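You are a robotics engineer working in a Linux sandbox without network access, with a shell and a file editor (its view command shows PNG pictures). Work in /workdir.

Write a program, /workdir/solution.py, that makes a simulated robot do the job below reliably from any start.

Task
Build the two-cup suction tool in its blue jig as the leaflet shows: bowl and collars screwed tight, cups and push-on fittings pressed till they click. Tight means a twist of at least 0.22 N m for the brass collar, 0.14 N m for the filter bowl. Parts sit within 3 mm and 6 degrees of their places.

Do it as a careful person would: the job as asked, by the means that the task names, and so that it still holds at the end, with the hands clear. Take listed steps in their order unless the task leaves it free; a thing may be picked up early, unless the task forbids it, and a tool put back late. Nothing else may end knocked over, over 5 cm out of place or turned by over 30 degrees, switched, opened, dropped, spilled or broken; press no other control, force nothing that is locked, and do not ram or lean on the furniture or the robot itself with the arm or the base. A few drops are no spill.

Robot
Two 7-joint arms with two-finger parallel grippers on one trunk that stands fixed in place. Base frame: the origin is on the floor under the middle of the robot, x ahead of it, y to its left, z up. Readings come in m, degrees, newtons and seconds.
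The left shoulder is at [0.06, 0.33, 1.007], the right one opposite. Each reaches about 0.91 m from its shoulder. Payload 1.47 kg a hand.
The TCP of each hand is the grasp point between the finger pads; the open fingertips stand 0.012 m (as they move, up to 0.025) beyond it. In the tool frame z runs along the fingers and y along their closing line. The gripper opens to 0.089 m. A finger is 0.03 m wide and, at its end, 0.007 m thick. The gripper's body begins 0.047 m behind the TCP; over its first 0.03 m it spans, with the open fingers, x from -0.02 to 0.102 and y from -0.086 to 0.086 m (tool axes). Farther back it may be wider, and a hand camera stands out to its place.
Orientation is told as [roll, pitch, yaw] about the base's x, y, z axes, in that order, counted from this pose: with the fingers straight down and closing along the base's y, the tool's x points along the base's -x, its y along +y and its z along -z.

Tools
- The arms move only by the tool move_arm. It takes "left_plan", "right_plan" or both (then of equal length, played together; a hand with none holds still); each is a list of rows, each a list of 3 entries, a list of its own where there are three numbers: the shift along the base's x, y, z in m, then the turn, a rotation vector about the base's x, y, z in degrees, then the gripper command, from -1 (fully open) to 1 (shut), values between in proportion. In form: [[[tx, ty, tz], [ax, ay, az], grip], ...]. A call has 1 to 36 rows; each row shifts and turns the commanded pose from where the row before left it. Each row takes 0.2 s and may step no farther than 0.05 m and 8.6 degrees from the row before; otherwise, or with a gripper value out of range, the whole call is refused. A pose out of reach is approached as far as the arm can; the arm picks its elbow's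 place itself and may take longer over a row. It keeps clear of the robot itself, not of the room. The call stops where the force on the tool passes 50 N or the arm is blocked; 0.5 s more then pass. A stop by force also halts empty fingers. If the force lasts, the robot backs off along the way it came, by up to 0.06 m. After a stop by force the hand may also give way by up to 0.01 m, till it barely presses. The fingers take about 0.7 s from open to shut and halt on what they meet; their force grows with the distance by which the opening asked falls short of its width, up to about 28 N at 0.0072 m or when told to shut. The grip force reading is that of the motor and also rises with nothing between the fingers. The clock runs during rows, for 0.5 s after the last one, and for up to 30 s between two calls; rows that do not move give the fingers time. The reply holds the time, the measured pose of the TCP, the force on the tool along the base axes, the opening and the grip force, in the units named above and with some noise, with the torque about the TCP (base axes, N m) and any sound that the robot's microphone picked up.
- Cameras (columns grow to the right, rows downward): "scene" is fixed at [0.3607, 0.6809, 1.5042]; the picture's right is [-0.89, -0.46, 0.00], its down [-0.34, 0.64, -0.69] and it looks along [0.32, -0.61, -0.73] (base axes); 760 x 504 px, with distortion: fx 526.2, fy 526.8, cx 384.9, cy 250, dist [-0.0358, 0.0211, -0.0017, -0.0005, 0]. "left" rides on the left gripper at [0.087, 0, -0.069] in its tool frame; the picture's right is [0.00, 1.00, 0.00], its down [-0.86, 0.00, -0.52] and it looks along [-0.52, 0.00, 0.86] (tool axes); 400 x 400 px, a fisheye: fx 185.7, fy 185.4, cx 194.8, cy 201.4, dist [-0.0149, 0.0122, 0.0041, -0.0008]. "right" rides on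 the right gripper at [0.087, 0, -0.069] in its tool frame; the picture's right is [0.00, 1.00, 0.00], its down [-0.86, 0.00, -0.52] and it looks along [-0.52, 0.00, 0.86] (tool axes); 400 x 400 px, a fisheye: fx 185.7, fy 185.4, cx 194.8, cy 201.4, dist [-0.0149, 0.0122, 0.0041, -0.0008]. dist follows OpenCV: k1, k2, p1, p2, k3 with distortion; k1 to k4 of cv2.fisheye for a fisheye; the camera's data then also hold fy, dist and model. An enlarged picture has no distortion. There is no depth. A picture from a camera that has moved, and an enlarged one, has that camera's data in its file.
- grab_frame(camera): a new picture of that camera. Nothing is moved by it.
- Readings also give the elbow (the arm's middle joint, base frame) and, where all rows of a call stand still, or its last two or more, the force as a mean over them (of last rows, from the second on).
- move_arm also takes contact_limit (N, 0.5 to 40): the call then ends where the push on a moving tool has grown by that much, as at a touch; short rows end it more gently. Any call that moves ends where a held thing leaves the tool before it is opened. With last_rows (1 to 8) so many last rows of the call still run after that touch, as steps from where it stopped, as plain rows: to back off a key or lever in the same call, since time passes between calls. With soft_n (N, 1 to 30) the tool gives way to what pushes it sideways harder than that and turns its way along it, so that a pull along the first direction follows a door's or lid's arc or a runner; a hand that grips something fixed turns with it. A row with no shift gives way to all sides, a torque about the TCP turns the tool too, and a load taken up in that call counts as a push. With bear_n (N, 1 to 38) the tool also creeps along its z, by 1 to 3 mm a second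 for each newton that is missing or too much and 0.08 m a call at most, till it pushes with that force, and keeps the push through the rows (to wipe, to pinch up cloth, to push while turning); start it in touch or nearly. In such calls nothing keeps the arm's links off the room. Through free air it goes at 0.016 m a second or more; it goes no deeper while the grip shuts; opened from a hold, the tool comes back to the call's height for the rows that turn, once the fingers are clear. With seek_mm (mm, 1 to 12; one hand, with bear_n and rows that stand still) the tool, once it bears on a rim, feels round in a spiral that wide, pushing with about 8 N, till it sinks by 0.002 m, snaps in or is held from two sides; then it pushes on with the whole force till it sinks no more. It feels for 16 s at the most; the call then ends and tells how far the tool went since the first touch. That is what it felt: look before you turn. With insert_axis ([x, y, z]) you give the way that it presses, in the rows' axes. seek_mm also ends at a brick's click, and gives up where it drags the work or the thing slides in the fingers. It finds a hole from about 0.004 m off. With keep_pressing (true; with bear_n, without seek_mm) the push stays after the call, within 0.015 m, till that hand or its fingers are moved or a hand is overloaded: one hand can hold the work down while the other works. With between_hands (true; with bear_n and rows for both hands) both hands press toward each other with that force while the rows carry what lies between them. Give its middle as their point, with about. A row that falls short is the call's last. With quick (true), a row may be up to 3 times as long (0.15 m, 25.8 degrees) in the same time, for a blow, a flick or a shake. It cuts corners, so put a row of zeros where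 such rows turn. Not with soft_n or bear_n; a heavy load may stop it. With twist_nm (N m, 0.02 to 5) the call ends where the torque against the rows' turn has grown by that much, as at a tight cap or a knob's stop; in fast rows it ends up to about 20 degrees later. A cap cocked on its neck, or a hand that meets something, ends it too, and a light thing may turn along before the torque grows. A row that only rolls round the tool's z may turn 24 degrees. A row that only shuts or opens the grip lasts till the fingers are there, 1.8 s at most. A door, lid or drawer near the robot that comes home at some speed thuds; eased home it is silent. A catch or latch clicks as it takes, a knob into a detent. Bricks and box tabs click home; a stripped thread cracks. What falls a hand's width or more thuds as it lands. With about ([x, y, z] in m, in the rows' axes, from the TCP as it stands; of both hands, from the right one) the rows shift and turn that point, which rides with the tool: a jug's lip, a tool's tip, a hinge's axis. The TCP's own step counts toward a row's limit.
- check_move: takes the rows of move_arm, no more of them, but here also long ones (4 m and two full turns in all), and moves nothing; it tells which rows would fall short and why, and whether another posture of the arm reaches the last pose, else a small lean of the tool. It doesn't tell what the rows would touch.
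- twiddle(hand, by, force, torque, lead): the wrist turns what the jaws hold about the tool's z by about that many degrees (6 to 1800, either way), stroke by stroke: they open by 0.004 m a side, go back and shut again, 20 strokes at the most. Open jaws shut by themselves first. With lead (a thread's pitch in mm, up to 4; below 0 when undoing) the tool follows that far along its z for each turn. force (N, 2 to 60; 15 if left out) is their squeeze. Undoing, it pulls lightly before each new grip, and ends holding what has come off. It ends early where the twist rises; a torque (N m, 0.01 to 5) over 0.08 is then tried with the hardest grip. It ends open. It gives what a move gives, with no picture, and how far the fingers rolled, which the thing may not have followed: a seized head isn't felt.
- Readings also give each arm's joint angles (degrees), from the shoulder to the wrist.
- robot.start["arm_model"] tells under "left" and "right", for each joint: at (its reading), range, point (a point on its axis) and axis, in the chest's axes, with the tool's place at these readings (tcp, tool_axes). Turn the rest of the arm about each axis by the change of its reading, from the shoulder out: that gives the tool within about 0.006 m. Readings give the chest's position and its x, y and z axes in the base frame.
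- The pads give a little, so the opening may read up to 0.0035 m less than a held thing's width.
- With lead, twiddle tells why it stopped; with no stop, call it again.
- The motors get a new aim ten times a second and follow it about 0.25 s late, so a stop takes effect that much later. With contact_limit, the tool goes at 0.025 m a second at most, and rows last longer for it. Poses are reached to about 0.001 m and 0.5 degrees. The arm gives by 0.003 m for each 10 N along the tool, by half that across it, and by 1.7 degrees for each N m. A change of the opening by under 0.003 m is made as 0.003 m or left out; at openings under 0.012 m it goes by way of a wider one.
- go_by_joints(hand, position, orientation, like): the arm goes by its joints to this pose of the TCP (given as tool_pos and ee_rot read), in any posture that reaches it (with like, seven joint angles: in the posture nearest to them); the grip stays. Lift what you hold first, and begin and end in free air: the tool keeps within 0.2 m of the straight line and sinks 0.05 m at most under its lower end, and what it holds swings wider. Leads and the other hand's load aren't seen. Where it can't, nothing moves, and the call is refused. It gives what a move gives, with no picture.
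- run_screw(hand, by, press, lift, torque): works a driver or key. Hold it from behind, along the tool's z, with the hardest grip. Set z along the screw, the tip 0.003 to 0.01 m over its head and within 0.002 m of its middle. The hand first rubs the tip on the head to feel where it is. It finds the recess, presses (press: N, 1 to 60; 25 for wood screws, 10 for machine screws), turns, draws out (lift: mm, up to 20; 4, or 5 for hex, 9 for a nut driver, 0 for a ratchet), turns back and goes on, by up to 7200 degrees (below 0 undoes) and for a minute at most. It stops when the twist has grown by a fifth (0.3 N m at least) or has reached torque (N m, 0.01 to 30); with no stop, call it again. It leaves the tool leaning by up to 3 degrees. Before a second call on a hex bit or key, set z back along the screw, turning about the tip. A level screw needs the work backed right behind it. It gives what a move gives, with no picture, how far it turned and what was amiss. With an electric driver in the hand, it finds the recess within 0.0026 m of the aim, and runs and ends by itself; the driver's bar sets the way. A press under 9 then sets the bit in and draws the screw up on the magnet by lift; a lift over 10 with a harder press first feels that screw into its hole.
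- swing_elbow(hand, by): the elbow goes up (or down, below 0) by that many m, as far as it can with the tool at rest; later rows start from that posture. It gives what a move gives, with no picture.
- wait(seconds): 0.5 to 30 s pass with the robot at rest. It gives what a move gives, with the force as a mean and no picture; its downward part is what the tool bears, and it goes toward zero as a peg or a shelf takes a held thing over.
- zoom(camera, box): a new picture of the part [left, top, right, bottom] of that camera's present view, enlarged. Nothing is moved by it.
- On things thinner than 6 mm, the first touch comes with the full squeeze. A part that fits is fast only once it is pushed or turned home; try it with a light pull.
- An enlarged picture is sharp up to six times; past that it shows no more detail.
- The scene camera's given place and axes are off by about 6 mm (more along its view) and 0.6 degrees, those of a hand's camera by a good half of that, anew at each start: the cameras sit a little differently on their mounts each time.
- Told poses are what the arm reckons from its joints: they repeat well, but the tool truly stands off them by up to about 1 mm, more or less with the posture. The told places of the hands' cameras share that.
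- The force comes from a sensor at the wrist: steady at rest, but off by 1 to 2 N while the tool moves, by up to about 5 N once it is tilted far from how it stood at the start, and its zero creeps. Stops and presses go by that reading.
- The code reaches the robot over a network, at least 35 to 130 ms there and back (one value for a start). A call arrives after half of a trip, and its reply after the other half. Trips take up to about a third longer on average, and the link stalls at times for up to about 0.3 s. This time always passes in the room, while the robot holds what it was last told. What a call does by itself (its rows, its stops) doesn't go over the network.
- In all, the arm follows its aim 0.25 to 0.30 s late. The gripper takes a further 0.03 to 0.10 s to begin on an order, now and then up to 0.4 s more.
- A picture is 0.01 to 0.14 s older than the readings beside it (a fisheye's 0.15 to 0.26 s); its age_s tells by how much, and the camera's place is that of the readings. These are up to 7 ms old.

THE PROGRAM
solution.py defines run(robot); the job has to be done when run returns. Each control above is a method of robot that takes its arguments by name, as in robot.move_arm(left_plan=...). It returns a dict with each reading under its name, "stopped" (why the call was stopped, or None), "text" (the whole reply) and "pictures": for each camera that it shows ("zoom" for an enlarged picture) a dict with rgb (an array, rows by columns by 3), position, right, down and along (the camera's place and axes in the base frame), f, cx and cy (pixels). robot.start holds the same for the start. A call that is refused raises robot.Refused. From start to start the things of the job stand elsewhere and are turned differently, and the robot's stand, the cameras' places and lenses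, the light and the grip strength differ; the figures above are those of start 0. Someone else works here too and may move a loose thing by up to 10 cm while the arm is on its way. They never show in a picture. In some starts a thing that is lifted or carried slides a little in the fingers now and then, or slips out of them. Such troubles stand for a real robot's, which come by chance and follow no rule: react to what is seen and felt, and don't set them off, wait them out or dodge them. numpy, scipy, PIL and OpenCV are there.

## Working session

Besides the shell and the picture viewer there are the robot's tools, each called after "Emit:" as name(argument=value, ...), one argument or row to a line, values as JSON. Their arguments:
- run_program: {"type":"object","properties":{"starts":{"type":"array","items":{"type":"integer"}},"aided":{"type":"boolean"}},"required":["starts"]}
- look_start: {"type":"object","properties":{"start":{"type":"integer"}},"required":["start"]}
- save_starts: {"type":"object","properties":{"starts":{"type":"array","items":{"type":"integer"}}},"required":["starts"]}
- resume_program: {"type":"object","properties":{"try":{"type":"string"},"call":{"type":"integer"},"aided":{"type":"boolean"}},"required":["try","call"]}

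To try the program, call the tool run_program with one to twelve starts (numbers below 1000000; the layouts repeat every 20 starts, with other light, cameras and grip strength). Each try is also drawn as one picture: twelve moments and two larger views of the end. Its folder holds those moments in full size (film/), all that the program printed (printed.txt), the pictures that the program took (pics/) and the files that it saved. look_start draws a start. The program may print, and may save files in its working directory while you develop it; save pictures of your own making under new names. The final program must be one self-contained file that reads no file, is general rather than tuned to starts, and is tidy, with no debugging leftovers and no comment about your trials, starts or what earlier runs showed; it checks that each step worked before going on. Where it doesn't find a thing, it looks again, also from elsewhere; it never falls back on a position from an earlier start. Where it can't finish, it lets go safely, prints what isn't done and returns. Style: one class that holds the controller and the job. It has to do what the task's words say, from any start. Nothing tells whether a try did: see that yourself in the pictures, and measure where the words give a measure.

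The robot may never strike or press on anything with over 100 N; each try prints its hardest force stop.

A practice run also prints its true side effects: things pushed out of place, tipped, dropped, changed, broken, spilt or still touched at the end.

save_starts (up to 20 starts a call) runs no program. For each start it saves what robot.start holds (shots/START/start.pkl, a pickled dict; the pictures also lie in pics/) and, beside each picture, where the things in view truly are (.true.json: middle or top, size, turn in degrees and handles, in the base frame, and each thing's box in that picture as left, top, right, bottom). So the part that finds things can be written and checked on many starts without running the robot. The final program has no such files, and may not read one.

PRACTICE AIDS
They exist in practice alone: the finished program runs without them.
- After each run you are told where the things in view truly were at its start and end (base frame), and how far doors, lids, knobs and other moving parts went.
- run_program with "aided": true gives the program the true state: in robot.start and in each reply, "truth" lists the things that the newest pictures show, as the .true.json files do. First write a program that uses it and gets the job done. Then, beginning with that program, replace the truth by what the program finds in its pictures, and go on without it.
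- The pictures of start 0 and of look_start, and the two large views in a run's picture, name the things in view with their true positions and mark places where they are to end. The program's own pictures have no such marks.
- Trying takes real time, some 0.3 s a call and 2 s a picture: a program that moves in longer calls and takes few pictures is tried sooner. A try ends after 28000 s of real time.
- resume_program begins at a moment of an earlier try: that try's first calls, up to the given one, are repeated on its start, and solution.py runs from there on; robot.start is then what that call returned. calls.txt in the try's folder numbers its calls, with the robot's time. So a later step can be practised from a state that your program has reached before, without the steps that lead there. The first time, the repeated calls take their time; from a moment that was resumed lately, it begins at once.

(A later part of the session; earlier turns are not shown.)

```bash
cd /workdir; cat dev/src/p1_motion.py dev/src/p2_vision.py dev/src/p3_look.py
```

```text
class Builder:
    """Drives both arms and their cameras through the job."""

    def __init__(self, robot):
        self.robot = robot
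        self.now = robot.start
        self.heard = ""
        self.arms = {hand: self.describe_arm(hand) for hand in HANDS}
        self.table = Record(z=0.74, front=0.3, sides=(-0.54, 0.8))
        self.jig = None
        self.leaflet = None
        self.loose = []
        self.steps = leaflet_steps()

    # ---- arms: readings and plain moves

    def describe_arm(self, hand):
        model, chest = self.robot.start["arm_model"][hand], np.array(self.now["chest position"])
        axes = np.array(model["axis"], float)
        points = np.array(model["point"]) + chest
        side = np.sign(points[0, 1])
        return Record(zero=np.radians(model["at"]), limits=np.radians(model["range"]).T,
                      points=points, axes=axes / np.linalg.norm(axes, axis=1)[:, None],
                      tcp=np.array(model["tcp"]) + chest, tool=np.array(model["tool_axes"]).T,
                      shoulder=points[0], rest=np.array([0.36, side * 0.39, 1.08, 180, 0]),
                      parked=False, yaw=180.0, opening=OPEN, load=None, lens=None,
                      eye=np.zeros(6), tare=np.zeros((2, 3)))

    def call(self, control, **arguments):
        reply = getattr(self.robot, control)(**arguments)
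        if "left_tool_pos" in reply:
            self.now = reply
            self.heard += " ".join(line for line in reply["text"].splitlines() if "heard" in line)
        return reply

    def tool(self, hand):
        """The measured position and axes of the tool."""
        axes = Rotation.from_euler("xyz", self.now[hand + "_ee_rot"], degrees=True).as_matrix()
        return np.array(self.now[hand + "_tool_pos"]), axes * (-1, 1, -1)

    def pose(self, hand):
        """The measured pose, its yaw counted on from the last one asked for."""
        position, axes = self.tool(hand)
        yaw = self.arms[hand].yaw + wrap(heading(axes[:, 1]) - 90 - self.arms[hand].yaw)
        return np.array([*position, yaw, np.degrees(np.arctan2(axes[2, 0], -axes[2, 2]))])

    def joints(self, hand):
        return np.radians(self.now[hand + "_joint angles"])

    def width(self, hand):
        return self.now[hand + "_width"]

    def tare(self, hand):
        """Takes what the wrist of the resting hand reads as nothing."""
        self.arms[hand].tare = np.zeros((2, 3))
        self.arms[hand].tare = self.felt(hand, 0.5) @ self.tool(hand)[1]

    def felt(self, hand, seconds=0.0):
        """Force and torque on the tool, after a wait."""
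        if seconds:
            self.call("wait", seconds=seconds)
        return np.array([self.now[hand + "_force"], self.now[hand + "_moment"]]) - self.arms[hand].tare @ self.tool(hand)[1].T

    def play(self, hand, rows, **limits):
        """Plays rows of a shift and a turn; tells whether all of them ran."""
        command = 1 - 2 * self.arms[hand].opening / OPEN
        rows = [[[float(v) for v in shift], [float(v) for v in spin], float(command)]
                for shift, spin in rows]
        self.arms[hand].parked = False
        for first in range(0, len(rows), 36):
            if self.call("move_arm", **{hand + "_plan": rows[first:first + 36]}, **limits)["stopped"]:
                return False
        return True

    def rows(self, hand, poses):
        position, axes = self.tool(hand)
        places = np.vstack([position, poses[:, :3]])
        frames = np.concatenate([axes[None], attitude(poses)])
        spins = Rotation.from_matrix(frames[1:] @ frames[:-1].transpose(0, 2, 1))
        return list(zip(np.diff(places, axis=0), spins.as_rotvec(degrees=True)))

    def move(self, hand, poses, settle=1, **limits):
        """Runs the tool through poses, one a row; tells whether it got to the last."""
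        rows = self.rows(hand, poses) + [(np.zeros(3), np.zeros(3))] * settle
        done = self.play(hand, rows, **limits)
        if done:
            self.arms[hand].yaw = poses[-1, 3]
        else:
            nearest = np.abs(wrap(poses[:, 3] - self.pose(hand)[3])).argmin()
            self.arms[hand].yaw = poses[nearest, 3]
        return done

    def line(self, hand, goal, pace=0.04, **limits):
        return self.move(hand, between(self.pose(hand), goal, pace), **limits)

    def shift(self, hand, vector, pace=0.04, **limits):
        """Shifts the commanded pose, so that a push in force stays."""
        count = int(np.ceil(max(np.linalg.norm(vector) / pace, 1)))
        return self.play(hand, [(np.array(vector) / count, np.zeros(3))] * count, **limits)

    def grip(self, hand, opening):
        self.arms[hand].opening = float(np.clip(opening, 0, OPEN))
        self.shift(hand, np.zeros(3))

    # ---- arms: kinematics, clearance and travel

    def forward(self, hand, joints):
        """Tool position, tool axes, Jacobian and joint places for rows of joint angles."""
        arm = self.arms[hand]
        frame, offset = np.tile(np.eye(3), (len(joints), 1, 1)), np.zeros((len(joints), 3))
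        spins = Rotation.from_rotvec(((joints - arm.zero)[..., None] * arm.axes).reshape(-1, 3))
        spins = spins.as_matrix().reshape(-1, 7, 3, 3)
        axes, places = np.empty((2, len(joints), 7, 3))
        for i in range(7):
            axes[:, i], places[:, i] = frame @ arm.axes[i], frame @ arm.points[i] + offset
            frame = frame @ spins[:, i]
            offset = places[:, i] - frame @ arm.points[i]
        position = frame @ arm.tcp + offset
        jacobian = np.concatenate([np.cross(axes, position[:, None] - places), 0.3 * axes], 2)
        return position, frame @ arm.tool, jacobian.transpose(0, 2, 1), places

    def nearer(self, hand, joints, poses, straighten=0.0):
        """One least-norm step of the joints toward poses, and the miss before it."""
        position, axes, jacobian, _ = self.forward(hand, joints)
        spin = Rotation.from_matrix(attitude(poses) @ axes.transpose(0, 2, 1)).as_rotvec()
        miss = np.hstack([poses[:, :3] - position, 0.3 * spin])
        bias = -straighten * joints * (0, 0, 1, 0, 0, 0, 0)
        wanted = miss[..., None] - jacobian @ bias[..., None]
        gram = jacobian @ jacobian.transpose(0, 2, 1) + 1e-4 * np.eye(6)
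        step = bias + (jacobian.transpose(0, 2, 1) @ np.linalg.solve(gram, wanted))[..., 0]
        step /= np.maximum(np.abs(step).max(1, keepdims=True) / 0.6, 1)
        return joints + step, np.linalg.norm(miss, axis=1)

    def solve(self, hand, poses):
        """Elbow-up joint angles for poses, and their strain: infinite where out of reach."""
        joints = np.tile(np.radians(UPRIGHT_ARM), (len(poses), 1))
        position = self.forward(hand, joints[:1])[0][0]
        start = np.array([*position, 180, 0])
        for share in np.minimum(np.arange(1, 13) / 8, 1):
            joints, miss = self.nearer(hand, joints, start + share * (poses - start), 0.3)
        degrees = np.degrees(joints)
        strain = (np.maximum(70 - degrees[:, 3], 0) / 25) ** 2 + (degrees[:, 2] / 50) ** 2
        strain += (degrees[:, 4] / 100) ** 2 + (np.maximum(np.abs(degrees[:, 6]) - 130, 0) / 40) ** 2
        return joints, np.where((miss < 0.002) & self.sound(hand, joints, 0.14), strain, np.inf)

    def follow(self, hand, joints, poses):
        """The joint angles that the arm takes through poses, or None if it cannot."""
        joints, path = joints[None], []
        for pose in poses:
            for _ in range(6):
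                joints, miss = self.nearer(hand, joints, pose[None])
                if miss[0] < 0.003:
                    break
            if miss[0] > 0.003 or (path and np.abs(joints[0] - path[-1]).max() > 0.7):
                return None
            path.append(joints[0])
        return np.array(path) if self.sound(hand, np.array(path), 0.04).all() else None

    def sound(self, hand, joints, spare):
        """Whether postures keep off the joints' limits and the arm's links off the room."""
        low, high = self.arms[hand].limits
        good = ((joints > low + spare) & (joints < high - spare)).all(1)
        good &= joints[:, 3] > np.radians(35) + spare
        position, axes, _, places = self.forward(hand, joints)
        elbow, wrist, along = places[:, 3], places[:, 4], axes[..., 2]
        balls = [(elbow, 0.1), ((elbow + wrist) / 2, 0.08), (wrist, 0.085),
                 (position - 0.25 * along, 0.055), (position - 0.17 * along, 0.05)]
        solids = self.obstacles()
        for centre, radius in balls:
            good &= centre[:, 2] - radius > self.table.z + 0.01
            good &= centre[:, 1] - radius > self.table.sides[0]
            good &= self.gap(centre[:, None], solids, radius + 0.01) > radius
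        return good

    def obstacles(self, without=()):
        """The solids of all that is known to stand on the table, with margins."""
        if self.jig is None:
            return [box((300, 1300), (-900, 900), (700, 930)), box((820, 1300), (-900, 900), (700, 1040))]
        bodies = [(self.jig, 0.0015), (self.leaflet, 0.01)]
        bodies += [(part, 0.0015) for part in self.mounted(without)] + [(part, 0.002) for part in self.loose]
        return [solid for body, margin in bodies if body and not any(body is other for other in without)
                for solid in solids_of(body, margin=margin)]

    def on_bar(self, site, foot):
        """The part of a site with its foot at a height above the bar."""
        return Record(kind=site.kind, position=self.jig.position + self.jig.axes @ (0, site.along, foot), axes=self.jig.axes)

    def mounted(self, without=()):
        return [self.on_bar(site, site.foot) for sites in self.steps for site in sites
                if site.foot is not None and not any(site is other for other in without)]

    @staticmethod
    def gap(clouds, solids, far):
        """The least distance from each cloud of points to any solid, up to far."""
        least = np.full(len(clouds), far, float)
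        points = clouds.reshape(-1, 3)
        low, high = points.min(0), points.max(0)
        for solid in solids:
            reach = np.abs(solid.axes) @ solid.half + far
            if (solid.centre + reach < low).any() or (solid.centre - reach > high).any():
                continue
            near = np.flatnonzero(points[:, 2] < solid.centre[2] + reach[2])
            near = near[(np.abs(points[near, :2] - solid.centre[:2]) < reach[:2]).all(1)]
            if len(near):
                np.minimum.at(least, near // clouds.shape[1], distance(points[near], solid))
        return least

    def clearance(self, poses, points, without=(), far=0.015):
        """How far points that ride with the tool stay from the things on the table."""
        clouds = poses[:, None, :3] + points @ attitude(poses).transpose(0, 2, 1)
        return np.minimum(self.gap(clouds, self.obstacles(without), far), clouds[..., 2].min(1) - self.table.z)

    def outline(self, hand):
        """Points on the hand and on what it holds."""
        points, load = hand_points(round(self.width(hand) / MM)), self.arms[hand].load
        return points if load is None else np.vstack([points, self.cargo(load)])

    @staticmethod
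    def cargo(body):
        return np.vstack([skin(s, 0.007) for s in solids_of(body)])

    def ways(self, hand, start, goal):
        """Lists of corner poses from start to goal, the plainest first."""
        shoulder = self.arms[hand].shoulder

        def drawn_in(pose, level):
            arm = pose[:2] - shoulder[:2]
            x, y = shoulder[:2] + arm * min(1, 0.55 / np.linalg.norm(arm))
            return np.array([max(x, self.table.front + 0.1) if self.arms[hand].load else x, y, level, pose[3], 0])

        lowest = max(start[2], goal[2])
        levels = [lowest] + [z for z in self.table.z + np.array([0.13, 0.23, 0.27, 0.34]) if z > lowest]
        for level in levels:
            over_start, over_goal = raised(start, level - start[2]), raised(goal, level - goal[2])
            inner = [drawn_in(start, level), drawn_in(goal, level)]
            yield [over_start, over_goal, goal]
            yield [over_start, drawn_in((start + goal) / 2, level), over_goal, goal]
            yield [over_start, *inner, over_goal, goal]
            yield [*inner, goal]

    def routes(self, hand, joints, start, goal, points):
        """The clear ways from start to goal, as rows of poses with the joint angles at the end."""
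        margin = min(0.012, self.clearance(np.array([start, goal]), points).min() - MM)
        for corners in self.ways(hand, start, goal):
            legs = [(a, b) for a, b in zip([start] + corners, corners) if np.abs(a - b).max() > 1e-4]
            legs = legs or [(start, goal)]
            if all(self.clearance(between(a, b, 0.015, 6), points).min() >= margin for a, b in legs):
                poses = np.vstack([np.vstack([between(a, b), b]) for a, b in legs])
                path = self.follow(hand, joints, poses)
                if path is not None:
                    yield poses, path[-1]

    def in_reach(self, hand, poses):
        """Asks the robot whether it would get through poses."""
        stride = -(-len(poses) // 36)
        rows = self.rows(hand, poses[::-stride][::-1])
        plan = [[shift.tolist(), spin.tolist(), 0] for shift, spin in rows]
        return "fall short" not in self.robot.check_move(**{hand + "_plan": plan})["text"]

    def travel(self, hand, goal, must=True):
        """Takes a hand through free air to a pose, with the other hand out of its way."""
        if goal is not self.arms[hand].rest:
            self.park(HANDS[1 - HANDS.index(hand)])
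        for poses, _ in self.routes(hand, self.joints(hand), self.pose(hand), goal, self.outline(hand)):
            if self.in_reach(hand, poses):
                if self.move(hand, poses, settle=2):
                    return True
                raise RuntimeError(f"the {hand} arm was stopped on its way: {self.now['stopped']}")
        if must:
            raise RuntimeError(f"the {hand} arm has no clear way")
        return False

    def park(self, hand):
        """Brings an arm to its rest pose, elbow up."""
        arm = self.arms[hand]
        if arm.parked:
            return
        if self.pose(hand)[2] < self.table.z + 0.29 or self.pose(hand)[0] > 0.65:
            self.travel(hand, arm.rest)
        posture = self.solve(hand, arm.rest[None])[0][0]
        if np.abs(self.joints(hand) - posture).max() > 0.2:
            self.call("go_by_joints", hand=hand, position=arm.rest[:3].tolist(),
                      orientation=[0, 0, 180], like=np.degrees(posture).tolist())
        arm.yaw, arm.parked = 180.0, True

    # ---- cameras: pictures and the fitting of edges

    def view(self, hand, picture):
        """A picture with its camera's corrected place, ready for measuring."""
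        image = cv2.GaussianBlur(picture["rgb"].astype(np.float32), (0, 0), 0.7)
        told = np.array([picture["right"], picture["down"], picture["along"]]).T
        view = Record(hand=hand, image=image / np.median(image), f=picture["f"], told=(picture["position"], told),
                      middle=np.array([picture["cx"], picture["cy"]]), tool=self.tool(hand),
                      fingers=placed(hand_solids(self.width(hand))[5:] + hand_solids(0)[:1], *self.tool(hand), 1.5 * MM))
        return self.corrected(view, self.arms[hand].eye)

    @staticmethod
    def corrected(view, eye):
        position, axes = view.told
        view.position, view.axes = position + axes @ eye[:3] * MM, axes @ turn(eye[3:])
        return view

    def zoom(self, hand, points):
        """An enlarged picture that holds the given points."""
        arm = self.arms[hand]
        arm.lens = arm.lens or self.robot.grab_frame(camera=hand)["pictures"][hand]
        position, axes = self.tool(hand)
        local = (points - position - axes @ CAMERA_AT) @ axes @ CAMERA_AXES
        flat = np.clip(local[:, :2] / np.maximum(local[:, 2:], 0.02), -1.4, 1.4)
        middle, half = (flat.max(0) + flat.min(0)) / 2, max(np.ptp(flat, axis=0).max() / 2, 0.17)
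        corners = middle + half * np.array([[[-1, -1], [-1, 1]], [[1, -1], [1, 1]]])
        radius = np.linalg.norm(corners, axis=2, keepdims=True) + 1e-9
        bent = corners / radius * np.arctan(radius) * arm.lens["f"] + (arm.lens["cx"], arm.lens["cy"])
        edges = bent[0, :, 0].max(), bent[:, 0, 1].max(), bent[1, :, 0].min(), bent[:, 1, 1].min()
        reply = self.robot.zoom(camera=hand, box=[int(round(v)) for v in np.clip(edges, 0, 400)])
        return self.view(hand, reply["pictures"]["zoom"])

    @staticmethod
    def edges(view, solids, others=()):
        """The points of the solids' edges that a view should show, with their normals in it."""
        scale = np.linalg.norm(solids[0].centre - view.position) / view.f
        spacing = max(4 * scale, 0.8 * MM)
        found = [contours(solid, view.position, spacing) for solid in solids]
        points, ways = np.vstack([f[0] for f in found]), np.vstack([f[1] for f in found])
        open_to_view = np.repeat([s.paint == "inner" and unit(view.position - s.centre) @ s.axes[:, 2] > 0.65
                                  for s in solids], [len(f[0]) for f in found])
        places = pixels(view, points)
        along = pixels(view, points + 0.1 * MM * ways) - places
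        keep = ((places > 6) & (places < np.array(view.image.shape[1::-1]) - 6)).all(1)
        keep &= open_to_view | ~hidden(points, view.position, solids)
        keep &= ~hidden(points, view.position, [*others, *view.fingers])
        return Record(view=view, points=points[keep], normals=unit(along[keep][:, ::-1] * (1, -1)),
                      length=keep.sum() * spacing / MM)

    @staticmethod
    def contrast(edge, places):
        """From 0 to 1: how clearly the picture changes across the edges, put at these places."""
        image, normals = edge.view.image, 1.5 * edge.normals
        across = np.linalg.norm(sample(image, places + normals) - sample(image, places - normals), axis=-1)
        normals = normals[:, ::-1] * (1, -1)
        along = np.linalg.norm(sample(image, places + normals) - sample(image, places - normals), axis=-1)
        excess = np.maximum(across - along, 0)
        return excess / (excess + 0.2)

    @staticmethod
    def seek(edge, places, reach):
        """The offsets in pixels from places to the likeliest edges across them, and their weights."""
        steps = np.arange(-np.ceil(2 * reach + 2), np.ceil(2 * reach + 2) + 0.1, 0.5)
        lines = places[:, None] + steps[:, None] * edge.normals[:, None]
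        aside = (edge.normals[:, ::-1] * (1, -1))[:, None]
        profile = sum(sample(edge.view.image, lines + side * aside) for side in (-1.5, 0, 1.5)) / 3
        slope = np.linalg.norm(profile[:, 4:] - profile[:, :-4], axis=2)
        left, mid, right = slope[:, :-2], slope[:, 1:-1], slope[:, 2:]
        merit = mid / (mid + 0.15) * ((mid >= left) & (mid > right)) * np.exp(-0.5 * (steps[3:-3] / reach) ** 2)
        index = np.arange(len(places)), merit.argmax(1)
        left, mid, right = left[index], mid[index], right[index]
        offsets = steps[3:-3][index[1]] + 0.25 * np.clip((right - left) / (2 * mid - left - right + 1e-9), -1, 1)
        return offsets, (mid / (mid + 0.15)) ** 2 * (merit[index] > 0.02)

    def fit(self, edges, where, spread, start=None, reaches=(4, 3, 2, 1.5, 1.5)):
        """The change that lays edges best onto their pictures, and the share that then lies on one.

        where(edge, change) gives an edge's pixels; spread tells how far each unknown may well be off.
        """
        spread = np.array(spread, float)
        change = np.zeros(len(spread)) if start is None else np.array(start, float)
        free = np.flatnonzero(spread)
        for reach in reaches:
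            places = [where(edge, change) for edge in edges]
            offsets, weights = map(np.concatenate, zip(*(self.seek(e, p, reach) for e, p in zip(edges, places))))
            slopes = np.array([np.concatenate([((where(e, change + nudge) - p) * e.normals).sum(1) / 0.01
                                               for e, p in zip(edges, places)])
                               for nudge in 0.01 * np.eye(len(spread))[free]]).T
            step = np.zeros(len(free))
            for _ in range(4):
                trust = weights / (1 + ((offsets - slopes @ step) / (0.5 * reach)) ** 2) ** 2
                normal = slopes.T @ (slopes * trust[:, None]) + np.diag(spread[free] ** -2)
                step = np.linalg.solve(normal, slopes.T @ (trust * offsets) - change[free] / spread[free] ** 2)
            change[free] += step
        share = np.mean((np.abs(offsets - slopes @ step) < 1.5) & (weights > 0.12)) if len(offsets) else 0.0
        return change, share

    def search(self, edge, where, changes):
        """The one of many changes that brings edges onto the most contrast."""
        places = np.array([where(edge, change) for change in changes])
        return changes[self.contrast(edge, places).mean(1).argmax()]

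    # ---- cameras: where to look from

    def viewpoints(self, hand, point, bearings, tilts, ranges, slants):
        """Poses from which a hand's camera looks at a point, each with its strain and line of sight.

        A bearing is a yaw counted from the arm's direction; a slant lies between fingers and sight.
        """
        bearing, tilt, far, slant = (a.ravel() for a in np.meshgrid(bearings, tilts, ranges, np.radians(slants)))
        poses = np.zeros((len(far), 5))
        poses[:, 3], poses[:, 4] = heading(point - self.arms[hand].shoulder) + bearing, tilt
        axes = attitude(poses)
        sight = np.cos(slant)[:, None] * axes[..., 2] - np.sin(slant)[:, None] * axes[..., 0]
        poses[:, :3] = point - far[:, None] * sight - axes @ CAMERA_AT
        return poses, self.solve(hand, poses)[1], sight

    def go_to_best(self, hand, poses, costs):
        """Travels to the cheapest pose that is clear and can be got to."""
        tried = 0
        for index in np.argsort(costs)[:min(np.isfinite(costs).sum(), 60)]:
            if self.clearance(poses[index][None], self.outline(hand), far=0.03)[0] > 0.025:
                if self.travel(hand, poses[index], must=False):
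                    return True
                tried += 1
                if tried == 4:
                    break
        return False

    def look_down(self, hand, point, height, bearings=(150, 180, 210)):
        """Brings a hand's camera as nearly above a point as it will go."""
        poses, strain, sight = self.viewpoints(hand, point, bearings, (10, 20, 30, 40), height, (10, 20))
        turning = np.abs(poses[:, 3] - self.pose(hand)[3]) / 400
        return self.go_to_best(hand, poses, strain + 6 * np.hypot(*sight[:, :2].T) ** 2 + turning)

    @staticmethod
    def square(point, half):
        return point + half * np.array([[1, 1, 0], [1, -1, 0], [-1, 1, 0], [-1, -1, 0]])

    def bar_views(self, hand):
        """Pictures of both halves of the bar from four sides."""
        views, jig = [], self.jig
        for bearings, lean in (((20, 35, 50), -20), ((100, 120, 140), 10), ((170, 190, 210), 35), ((310, 325, 340), -20)):
            poses, strain, _ = self.viewpoints(hand, jig.position, bearings, lean + np.arange(-15, 16, 5),
                                               (0.26, 0.29, 0.33), (5, 15, 25))
            far = np.linalg.norm(poses[:, :3] - jig.position, axis=1)
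            if self.go_to_best(hand, poses, strain + np.abs(poses[:, 4] - lean) / 20 + 10 * far):
                for side in (-1, 1):
                    ends = np.array([[x, y * side, z] for x, y, z in ((-30, 0, 0), (30, 0, 0), (-30, 158, 0), (30, 158, 0), (0, 135, 100))])
                    views.append(self.zoom(hand, jig.position + ends * MM @ jig.axes.T))
        return views
```

```bash
cd /workdir; cat dev/src/p4_find.py dev/src/p5_parts.py dev/src/p6_plan.py
```

```text
    # ---- finding the jig, the leaflet and the table's edge

    @staticmethod
    def plain_tints(view):
        """Brightness and two hues of each pixel against the picture's usual colour."""
        return (np.log((view.image / np.median(view.image, (0, 1)) + 0.1) / 1.1) @ HUES).astype(np.float32)

    def find_jig(self, view):
        """The jig, from the two blue blocks at the ends of its bar, or None."""
        tints, top = self.plain_tints(view), self.table.z + BAR_TOP
        blue = cv2.dilate((tints[..., 1] < -0.25).astype(np.uint8), np.ones((5, 5)))
        spots = on_level(view, cv2.connectedComponentsWithStats(blue)[3][1:], top)
        best, found = 0.45, None
        for a, b in combinations(spots, 2):
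            if not 0.24 < np.linalg.norm(a - b) < 0.33:
                continue
            jig = Record(kind="jig", position=(a + b) / 2, axes=turn([0, 0, heading(a - b) - 90]))
            edge = self.edges(view, placed(BAR[:1] + STAND, jig.position, jig.axes))

            def where(edge, change):
                return pixels(view, moved(edge.points, change, jig.position))

            changes = np.array([(x, y, 0, 0, 0, yaw) for x, y in grid(18, 3, 2) for yaw in range(-4, 5, 2)])
            change, share = self.fit([edge], where, [9, 9, 0, 0, 0, 3], self.search(edge, where, changes), (2, 1.5))
            if share > best:
                best, found = share, shifted(jig, change, jig.position)
        if found is not None:
            head = np.hstack([grid(0.008, 0.004, 2) + (0, 0.06), np.full((25, 1), 0.005)])
            near, far = (sample(tints, pixels(view, found.position + side * head @ found.axes.T))[:, 0].mean()
                         for side in (np.array([1, 1, 1]), np.array([-1, -1, 1])))
            found.axes = found.axes @ turn([0, 0, 0 if near > far else 180])
        return found

    def find_leaflet(self, view):
        """The leaflet, from the outline of its bright front behind the jig, or None."""
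        tints = cv2.GaussianBlur(self.plain_tints(view), (0, 0), 1)
        paper = tints[..., 0] + tints[..., 1]
        foot = [[(0, y, 6 * way) for y in range(-195, 200, 30)] for way in (1, -1)]
        sides = [[(0, side * (210 - 6 * way), z) for z in range(15, 200, 25) for side in (-1, 1)] for way in (1, -1)]
        rim = np.concatenate([foot, sides], 1) * MM @ SHEET[0].axes.T
        places = np.array(list(product(np.arange(0.05, 0.42, 0.007), np.arange(-0.35, 0.36, 0.009), [-BAR_TOP])))
        best, found = 0.06, None
        for yaw in range(-45, 46, 2):
            axes = turn([0, 0, yaw])
            values = sample(paper, pixels(view, (self.jig.position + places)[:, None, None] + rim @ axes.T))
            scores = np.clip(values[:, 0] - values[:, 1], -0.15, 0.15).mean(1)
            if scores.max() > best:
                best, found = scores.max(), Record(kind="leaflet", position=self.jig.position + places[scores.argmax()], axes=axes)
        return found

    def find_front(self, view):
        """Where the table ends toward the robot."""
        xs = self.jig.position[0] - np.arange(0.06, 0.45, 0.003)
        ys = self.jig.position[1] + np.arange(-0.35, 0.35, 0.01)
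        places = pixels(view, np.stack(np.broadcast_arrays(xs[:, None], ys, self.table.z), -1))
        seen = sample((~cover(view, view.fingers)).astype(np.float32), places) > 0.9
        seen &= ((places > 0) & (places < view.image.shape[1::-1])).all(2)
        grey = (np.abs(sample(self.plain_tints(view), places)) < (0.45, 0.12, 0.08)).all(2)
        ended = (grey & seen).sum(1) <= 0.4 * seen.sum(1)
        return xs[ended.argmax() if ended.any() else -1]

    def calibrate(self, hand, views):
        """Finds from views of the bar how a hand's camera sits and where the jig is for that arm."""
        jig, arm = self.jig, self.arms[hand]
        bar, stand = (placed(solids, jig.position, jig.axes) for solids in (BAR, STAND))
        edges = [self.edges(view, bar, stand) for view in views]
        for index, edge in enumerate(edges):
            places = pixels(edge.view, edge.points)
            shift = self.search(edge, lambda _, step: places + step, grid(26, 2, 2))
            edge.stance, edge.target = 12 + 3 * (index // 2), places + shift

        def where(edge, change):
            view = self.corrected(copy(edge.view), change[6:12])
            return pixels(view, moved(edge.points, change, jig.position) + change[edge.stance:][:3] * MM)

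        def misses(change):
            return np.concatenate([(where(e, change) - e.target).mean(0) for e in edges] + [change / (spread + 1e-3)])

        spread = np.array([5, 5, 0, 0, 0, 1] + [3, 3, 3, 0.4, 0.4, 0.4] + [0.5] * (3 * len(views) // 2))
        start = least_squares(misses, np.zeros(len(spread)), loss="soft_l1").x
        change, share = self.fit(edges, where, spread, start, (4, 3, 2, 2, 1.5))
        if share > 0.5:
            arm.eye, self.jig = change[6:12], shifted(jig, change, jig.position)
        return share > 0.5

    # ---- finding parts

    def bare(self, view):
        """The pixels in which nothing but the table and loose parts can show."""
        places = np.stack(np.meshgrid(*map(np.arange, view.image.shape[1::-1])), -1)
        points = on_level(view, places, self.table.z)
        fixed = solids_of(self.jig, margin=0.002) + solids_of(self.leaflet, margin=0.008)
        fixed += [solid for body in self.mounted() for solid in solids_of(body, margin=0.002)]
        load = self.arms[view.hand].load
        fixed += [] if load is None else placed(solids_of(load), *view.tool, 0.003)
        return self.on_table(points, 0.004) & ~cover(view, fixed + view.fingers)

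    def on_table(self, points, margin):
        aside = np.abs(points[..., 1] - self.jig.position[1])
        return (points[..., 0] > self.table.front + margin) & (aside < BENCH - margin)

    def tints(self, view, bare):
        """Brightness and two hues of each pixel against the table round it."""
        small = cv2.resize(view.image, None, fx=0.25, fy=0.25, interpolation=cv2.INTER_AREA)
        seen = cv2.resize(bare.astype(np.uint8), small.shape[1::-1], interpolation=cv2.INTER_NEAREST) > 0
        usual = np.median(small[seen], 0)
        small = np.clip(np.where(seen[..., None], 150 * small / usual, 150), 1, 255).round().astype(np.uint8)
        reach = int(min(14 * view.scale, 60)) + 1
        small = cv2.medianBlur(np.pad(small, ((reach,), (reach,), (0,)), constant_values=150), 2 * reach + 1)
        ground = cv2.blur(small[reach:-reach, reach:-reach] / 150, (5, 5)) * usual
        ratio = np.log((view.image / cv2.resize(ground, bare.shape[::-1]) + 0.1) / 1.1)
        return ratio @ HUES

    def evidence(self, view, bare):
        """For each paint a map, from -1 up, of how much likelier it is than the table or anything else."""
        tints = self.tints(view, bare)
        logs = {paint: -4 * np.log1p((((tints - mean) / spread) ** 2).sum(2) / 5) - np.log(spread).sum()
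                for paint, (mean, spread) in PAINTS.items()}
        other = np.logaddexp(logs.pop("table"), 0.5)
        return {paint: (np.clip((log - other) / 3, -1, 2) * bare).astype(np.float32) for paint, log in logs.items()}

    def match(self, view, evidence, body, slack=14):
        """Slides a part's painted outline over the evidence: its best score, and the part there."""
        far = np.linalg.norm(middle(body) - view.position)
        centre = pixels(view, middle(body))
        scale = np.linalg.norm(pixels(view, middle(body) + MM * np.eye(3)) - centre, axis=1).max()
        half, slack = int(34 * scale), int(slack * scale)
        shrink = max(scale / 0.8, 1)
        solids = sorted(solids_of(body, "look"), key=lambda s: -np.linalg.norm(s.centre - view.position))
        size = int(2 * half / shrink) + 1
        solids = [s for s in solids if s.paint != "inner"]
        labels, paints = np.zeros((size, size), np.uint8), sorted({s.paint for s in solids})
        for solid in solids:
            if solid.paint != "hole" or np.linalg.norm(solid.centre - view.position) < far:
                corners = (silhouette(view, solid) - centre + half) / shrink
                cv2.fillConvexPoly(labels, np.round(16 * corners).astype(np.int32), paints.index(solid.paint) + 1, shift=4)
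        steps = np.arange(size + 2 * int(slack / shrink)) * shrink - half - int(slack / shrink) * shrink
        window = (np.stack(np.meshgrid(steps, steps), -1) + centre).astype(np.float32)
        scores = sum(cv2.matchTemplate(cv2.remap(evidence[paint], window, None, cv2.INTER_LINEAR),
                                       (labels == index + 1).astype(np.float32), cv2.TM_CCORR)
                     for index, paint in enumerate(paints) if paint != "hole")
        _, score, _, place = cv2.minMaxLoc(scores)
        point = on_level(view, centre + steps[list(place)] + half, middle(body)[2])
        found = Record(kind=body.kind, position=body.position + point - middle(body), axes=body.axes)
        return score * (shrink / scale) ** 2, score / max((labels > 0).sum(), 1), found

    def refine(self, view, body, slack):
        """A resting part laid onto its edges in a picture, the share of them that fits, and their length."""
        turning = not KINDS[body.kind].round or abs(body.axes[2, 2]) < 0.5
        pivot, others = middle(body), solids_of(self.jig)
        edge = self.edges(view, solids_of(body, "look"), others)
        if len(edge.points) < 20:
            return body, 0.0, 0.0

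        def where(edge, change):
            return pixels(view, moved(edge.points, change, pivot))

        shifts = np.pad(grid(slack, 1.5, 2), ((0, 0), (0, 4)))
        steps = pixels(view, pivot + shifts[:, :3] * MM) - pixels(view, pivot)
        turns = np.outer((-12, -6, 0, 6, 12) if turning else (0,), np.eye(6)[5])
        scores = np.array([self.contrast(edge, where(edge, spin) + steps[:, None]).mean(1) for spin in turns])
        best = np.unravel_index(scores.argmax(), scores.shape)
        body = shifted(body, turns[best[0]] + shifts[best[1]], pivot)
        pivot, edge = middle(body), self.edges(view, solids_of(body, "look"), others)
        change, share = self.fit([edge], where, [3, 3, 0, 0, 0, 6 * turning], reaches=(3, 2, 1.5, 1.5))
        return shifted(body, change, pivot), share, edge.length

    def explain(self, view, evidence, kind, point):
        """The resting part of a kind that best explains the colours and edges round a point, or None."""
        guesses = []
        for group in postures(kind):
            matches = [self.match(view, evidence, resting(kind, axes, point)) for axes in group]
            scores = np.array([match[0] for match in matches])
            peaks = (scores >= np.roll(scores, 1)) & (scores >= np.roll(scores, -1)) | (scores > 0.97 * scores.max())
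            for index, slack in product([i for i in np.argsort(-scores) if peaks[i] and scores[i] > 50][:4], (1.5, 6)):
                body, share, length = self.refine(view, matches[index][2], slack)
                score, fill, _ = self.match(view, evidence, body, 0)
                body.merit, body.quality = score + 5 * length * (share - 0.7), share * np.clip(2 * fill + 0.3, 0, 1)
                body.debug = [score, fill, share]
                guesses.append(body)
        return max(guesses, key=lambda body: body.merit, default=None)

    def find_parts(self, view, bare, evidence):
        """The loose parts that a picture shows, each with a weight: how well it shows them."""
        guesses, parts = [], []
        for kind in COUNTS:
            known = KINDS[kind]
            blurred = cv2.GaussianBlur(evidence[known.mark], (0, 0), 2 * view.scale)
            _, _, stats, centres = cv2.connectedComponentsWithStats((blurred > 0.15).astype(np.uint8))
            for centre in centres[1:][stats[1:, cv2.CC_STAT_AREA] > 50 * view.scale ** 2]:
                point = on_level(view, centre, self.table.z + known.girth.min() / 2) - known.girth.min() / 2 * UP
                guesses.append(self.explain(view, evidence, kind, point))
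        taken = np.zeros_like(bare)
        for body in sorted(filter(None, guesses), key=lambda body: -body.merit):
            mask = cover(view, solids_of(body))
            if (mask & taken).sum() < 0.25 * mask.sum():
                taken |= cv2.dilate(mask.astype(np.uint8), np.ones((5, 5))) > 0
                body.quality *= self.in_sight(view, bare, body) ** 2
                sight = view.position - middle(body)
                body.weight = body.quality ** 2 * unit(sight)[2] * min(view.f * MM / np.linalg.norm(sight), 2)
                if body.quality > 0.3 and body.merit > 80:
                    parts.append(body)
        return parts

    @staticmethod
    def in_sight(view, bare, body):
        """The share of a part's outline that lies on the bare table in a picture."""
        block = solids_of(body)[0]
        return min((cover(view, [block]) & bare).sum() / cv2.contourArea(silhouette(view, block)), 1)

    def take_in(self, view):
        """Brings the list of loose parts up to date with a picture."""
        bare = self.bare(view)
        if bare.mean() < 0.08:
            return
        far = on_level(view, np.argwhere(bare).mean(0)[::-1], self.table.z) - view.position
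        view.scale = view.f * MM / (far @ view.axes[:, 2])
        evidence = self.evidence(view, bare)
        found, kept = self.find_parts(view, bare, evidence), []
        for old in self.loose:
            same = [new for new in found if np.linalg.norm(middle(new) - middle(old)) < 0.017]
            if same:
                found = [new for new in found if new is not same[0]]
                if same[0].weight > 0.8 * old.weight:
                    vars(old).update(vars(same[0]))
            elif self.in_sight(view, bare, old) > 0.6 and self.match(view, evidence, old, 3)[1] < 0.05:
                continue
            kept.append(old)
        self.loose = kept + found

    # ---- planning: which hand takes a part, how, and where to

    def yaws(self, hand, point, first=0.0, spacing=15.0):
        """The yaws of a series that a wrist can take at a point."""
        least = heading(point - self.arms[hand].shoulder) + 15
        return np.arange(least + (first - least) % spacing, least + 330, spacing)

    def strain(self, hand, poses):
        """How hard it is for an arm to come down to poses."""
        low, high = self.solve(hand, np.vstack([poses, raised(poses, HOVER + 0.02)]))[1].reshape(2, -1)
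        return np.maximum(low, high)

    def crowding(self, pose, width, without=(), heights=(0, 0.012, 0.025, 0.04, 0.055, HOVER)):
        """How tight it is for a hand to come down to a pose: infinite where it would touch something."""
        points = hand_points(round(width / MM))
        poses = pose + np.outer(heights, np.eye(5)[2])
        pads, rest = (self.clearance(poses, points[which], without).min() for which in (points[:, 2] > -0.02, points[:, 2] <= -0.02))
        if pads < 0.0002 or rest < 0.003:
            return np.inf
        return max(1 - pads / 0.006, 0) ** 2 + 3 * max(1 - rest / 0.012, 0) ** 2

    @staticmethod
    def cheapest(options, extra, most=60):
        """The option that costs least with an extra that is slow to reckon, or None."""
        best = None
        for option in sorted((o for o in options if np.isfinite(o.cost)), key=lambda o: o.cost)[:most]:
            if best and option.cost >= best.cost:
                break
            option.cost += extra(option)
            if option.cost < (best.cost if best else np.inf):
                best = option
        return best

    def approach(self, grasp, part):
        """Chooses how far the fingers open for a grasp, and tells how tight that is."""
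        for spare, cost in ((0.016, 0), (0.009, 1.5)):
            grasp.opening = grasp.width + spare
            cost += self.crowding(grasp.pose, grasp.opening, [part])
            if np.isfinite(cost):
                break
        return cost

    def grasps(self, hand, part, tipping):
        """The best grasp of a part for each tilt and, unless it stands on a round end, each side."""
        known, found = KINDS[part.kind], []
        standing = known.round and abs(part.axes[2, 2]) > 0.5
        level = [axis for axis in range(3 if known.round and not tipping else 2) if abs(part.axes[2, axis]) < 0.5]
        for axis, tilt in product(level[:1] if standing else level, TIPPING_TILTS if tipping else TILTS):
            yaws = self.yaws(hand, part.position, heading(part.axes[:, axis]) + 90, 15 if standing else 180)
            options = [pinch(part, yaw, tilt, tipping) for yaw in yaws]
            if tipping and not upright(part) and abs(part.axes[2, 2]) < 0.5:
                options = [o for o in options if o.normal[2] > 0.9 or (known.either_way and o.normal[2] < -0.9)]
            for option in options:
                option.hand, option.part = hand, part
                option.cost = (max(-tilt, 0) / 45) ** 2 + (0 if tipping else (tilt / 35) ** 2) + 2 * (axis == 2)
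            found.append(options)
        every = [option for options in found for option in options]
        if every:
            for option, strain in zip(every, self.strain(hand, np.array([option.pose for option in every]))):
                option.cost += strain
        return list(filter(None, (self.cheapest(options, lambda o: self.approach(o, part)) for options in found)))

    def site_poses(self, hand, site, grasp, spacing=15.0):
        """The poses at which a held part is let down on its site."""
        point, first = self.on_bar(site, site.rest).position, 0.0
        if not KINDS[site.kind].round:
            first, spacing = heading(self.jig.axes[:, 0]) + 90 * (abs(grasp.held.axes[1, 0]) > 0.5), 180
        return setting(grasp.held, grasp.normal, point, self.yaws(hand, point, first, spacing))

    def letting_go(self, option, site, width):
        """Chooses how far above its site a part is let go, and tells what that costs."""
        slides = site.tips is None and site.twist is None and site.entry - site.rest > 0.03
        costs = {}
        for drop in (0, 0.002, 0.008, 0.015, 0.022, 0.03) if slides else (0,):
            heights = np.arange(drop, max(site.entry - site.rest + 0.03, HOVER), 0.012)
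            costs[drop] = 60 * drop + max(self.crowding(option.pose, width + spare, [site], heights) for spare in (0, 0.012))
            if costs[drop] < 60 * drop + 1:
                break
        option.drop = min(costs, key=costs.get)
        return costs[option.drop]

    def direct_move(self, part, site):
        """The best way to take an upright part straight to its site, or None."""
        def place(grasp):
            poses = self.site_poses(grasp.hand, site, grasp)
            options = [Record(pose=pose, cost=strain + abs(pose[3] - grasp.pose[3]) / 400)
                       for pose, strain in zip(poses, self.strain(grasp.hand, poses))]
            grasp.goal = self.cheapest(options, lambda option: self.letting_go(option, site, grasp.width))
            return grasp.goal.cost if grasp.goal else np.inf

        return self.cheapest([g for hand in HANDS for g in self.grasps(hand, part, False)], place)

    def spots(self, part):
        """Free points on the table before and beside the jig, with what each costs."""
        x, y = np.meshgrid(np.arange(self.table.front + 0.055, self.jig.position[0] + 0.06, 0.015),
                           self.jig.position[1] + np.arange(-0.42, 0.42, 0.015))
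        points = np.stack([x.ravel(), y.ravel(), np.full(x.size, self.table.z)], 1)
        room = self.gap(points[:, None] + 0.004 * UP, self.obstacles([part]), 0.075)
        costs = 4 * (1 - room / 0.075) ** 2 + 8 * points[:, 1] ** 2 + 4 * np.maximum(points[:, 0] - 0.6, 0)
        costs[room < KINDS[part.kind].girth.max() / 2 + 0.016] = np.inf
        chosen = []
        while np.isfinite(costs).any() and len(chosen) < 16:
            chosen.append((points[costs.argmin()], costs.min()))
            costs[np.linalg.norm(points - chosen[-1][0], axis=1) < 0.045] = np.inf
        return chosen

    def outlook(self, part, instead, site):
        """What it would cost to get on with a part that rested elsewhere."""
        loose, self.loose = self.loose, [part] + [other for other in self.loose if other is not instead]
        if upright(part):
            costs = [move.cost for move in filter(None, [self.direct_move(part, site)])]
        else:
            later = 5 if abs(part.axes[2, 2]) < 0.5 else 15
            costs = [later + grasp.cost for hand in HANDS for grasp in self.grasps(hand, part, True)]
        self.loose = loose
        return min(costs, default=40)

    def staging_move(self, grasps, site):
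        """The best way to put a part down on the table, so that it can be got on with, or None."""
        options, outlooks = [], {}
        spots = self.spots(grasps[0].part) if grasps else []
        for grasp in sorted(grasps, key=lambda grasp: grasp.cost)[:5]:
            trials = [(index, yaw) for index, (point, _) in enumerate(spots) for yaw in self.yaws(grasp.hand, point, spacing=20)]
            if not trials:
                continue
            indices, yaws = map(np.array, zip(*trials))
            poses = setting(grasp.held, grasp.normal, np.array([spots[i][0] for i in indices]), yaws)
            for index, pose, strain in zip(indices, poses, self.strain(grasp.hand, poses)):
                result = in_room(grasp.held, pose[:3], attitude(pose))
                facing = 0 if KINDS[result.kind].either_way else 1 + result.axes[0, 2]
                cost = grasp.cost + spots[index][1] + strain + facing + abs(pose[3] - grasp.pose[3]) / 400
                options.append(Record(grasp=grasp, pose=pose, result=result, index=index, cost=cost))

        def extra(option):
            grasp, result = option.grasp, option.result
            cost = self.crowding(option.pose, grasp.width + 0.014, [grasp.part])
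            plain = KINDS[result.kind].round and abs(result.axes[2, 2]) > 0.5
            key = (option.index, *np.round(result.axes[2]), 0 if plain else round(option.pose[3]))
            if np.isfinite(cost) and key not in outlooks:
                outlooks[key] = self.outlook(result, grasp.part, site) if len(outlooks) < 8 else np.inf
            return cost + outlooks.get(key, np.inf)

        best = self.cheapest(options, extra, 400)
        if best:
            best.grasp.goal, best.grasp.cost = best, best.cost
        return best and best.grasp

    def next_move(self, part, site):
        """The next transfer that brings a part nearer to its site, or None."""
        if upright(part):
            best = self.direct_move(part, site)
        else:
            best = self.staging_move([g for hand in HANDS for g in self.grasps(hand, part, True)], site)
        if best and best.cost < (6 if upright(part) else 11):
            return best
        other = self.staging_move([g for hand in HANDS for g in self.grasps(hand, part, False)], site)
        return other if other and (not best or other.cost < best.cost - 1) else best

    def stroke(self, site):
        """The hand and the row of poses with which a threaded part is turned farthest, or None."""
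        part, options = self.on_bar(site, site.rest), []
        for hand, tilt in product(HANDS, TILTS):
            grasp = pinch(part, 0, tilt)
            poses = self.site_poses(hand, site, grasp, 10)[::-1]
            strain = self.strain(hand, poses)
            options.append(Record(hand=hand, grasp=grasp, poses=poses, strain=strain,
                                  cost=20 / max((strain < 3).sum(), 1e-9) + abs(tilt) / 30))

        def shortening(option):
            heights = (site.seat - site.rest, 0, 0.02)
            free = [strain < 3 and self.crowding(pose, option.grasp.width + 0.01, [site], heights) < 2
                    for pose, strain in zip(option.poses, option.strain)]
            ends = np.flatnonzero(np.diff([False, *free, False])).reshape(-1, 2)
            first, last = max(ends, key=lambda end: end[1] - end[0], default=(0, 0))
            option.poses = option.poses[first:last]
            return 20 / (last - first) - 20 / len(np.flatnonzero(option.strain < 3)) if last - first > 3 else np.inf

        return self.cheapest(options, shortening)

    def push(self, site):
        """The hand and the pose with which the fingertips bear on a part's top, or None."""
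        part, options = self.on_bar(site, site.rest), []
        block = solids_of(part)[0]
        for hand in HANDS:
            poses = np.array([(0, 0, 0, yaw, tilt) for yaw in self.yaws(hand, part.position) for tilt in TILTS], float)
            edge = np.outer(-np.sign(poses[:, 4]), (PAD, 0, 0)) + (0, 0, fingertip(site.tips))
            poses[:, :3] = block.centre + block.half[2] * UP - (attitude(poses) @ edge[..., None])[..., 0]
            options += [Record(hand=hand, pose=pose, cost=strain + (pose[4] / 20) ** 2 + 0.5 * self.arms[hand].parked
                               + abs(pose[3] - self.pose(hand)[3]) / 400) for pose, strain in zip(poses, self.strain(hand, poses))]
        return self.cheapest(options, lambda option: self.crowding(option.pose, site.tips, [site]), 150)
```

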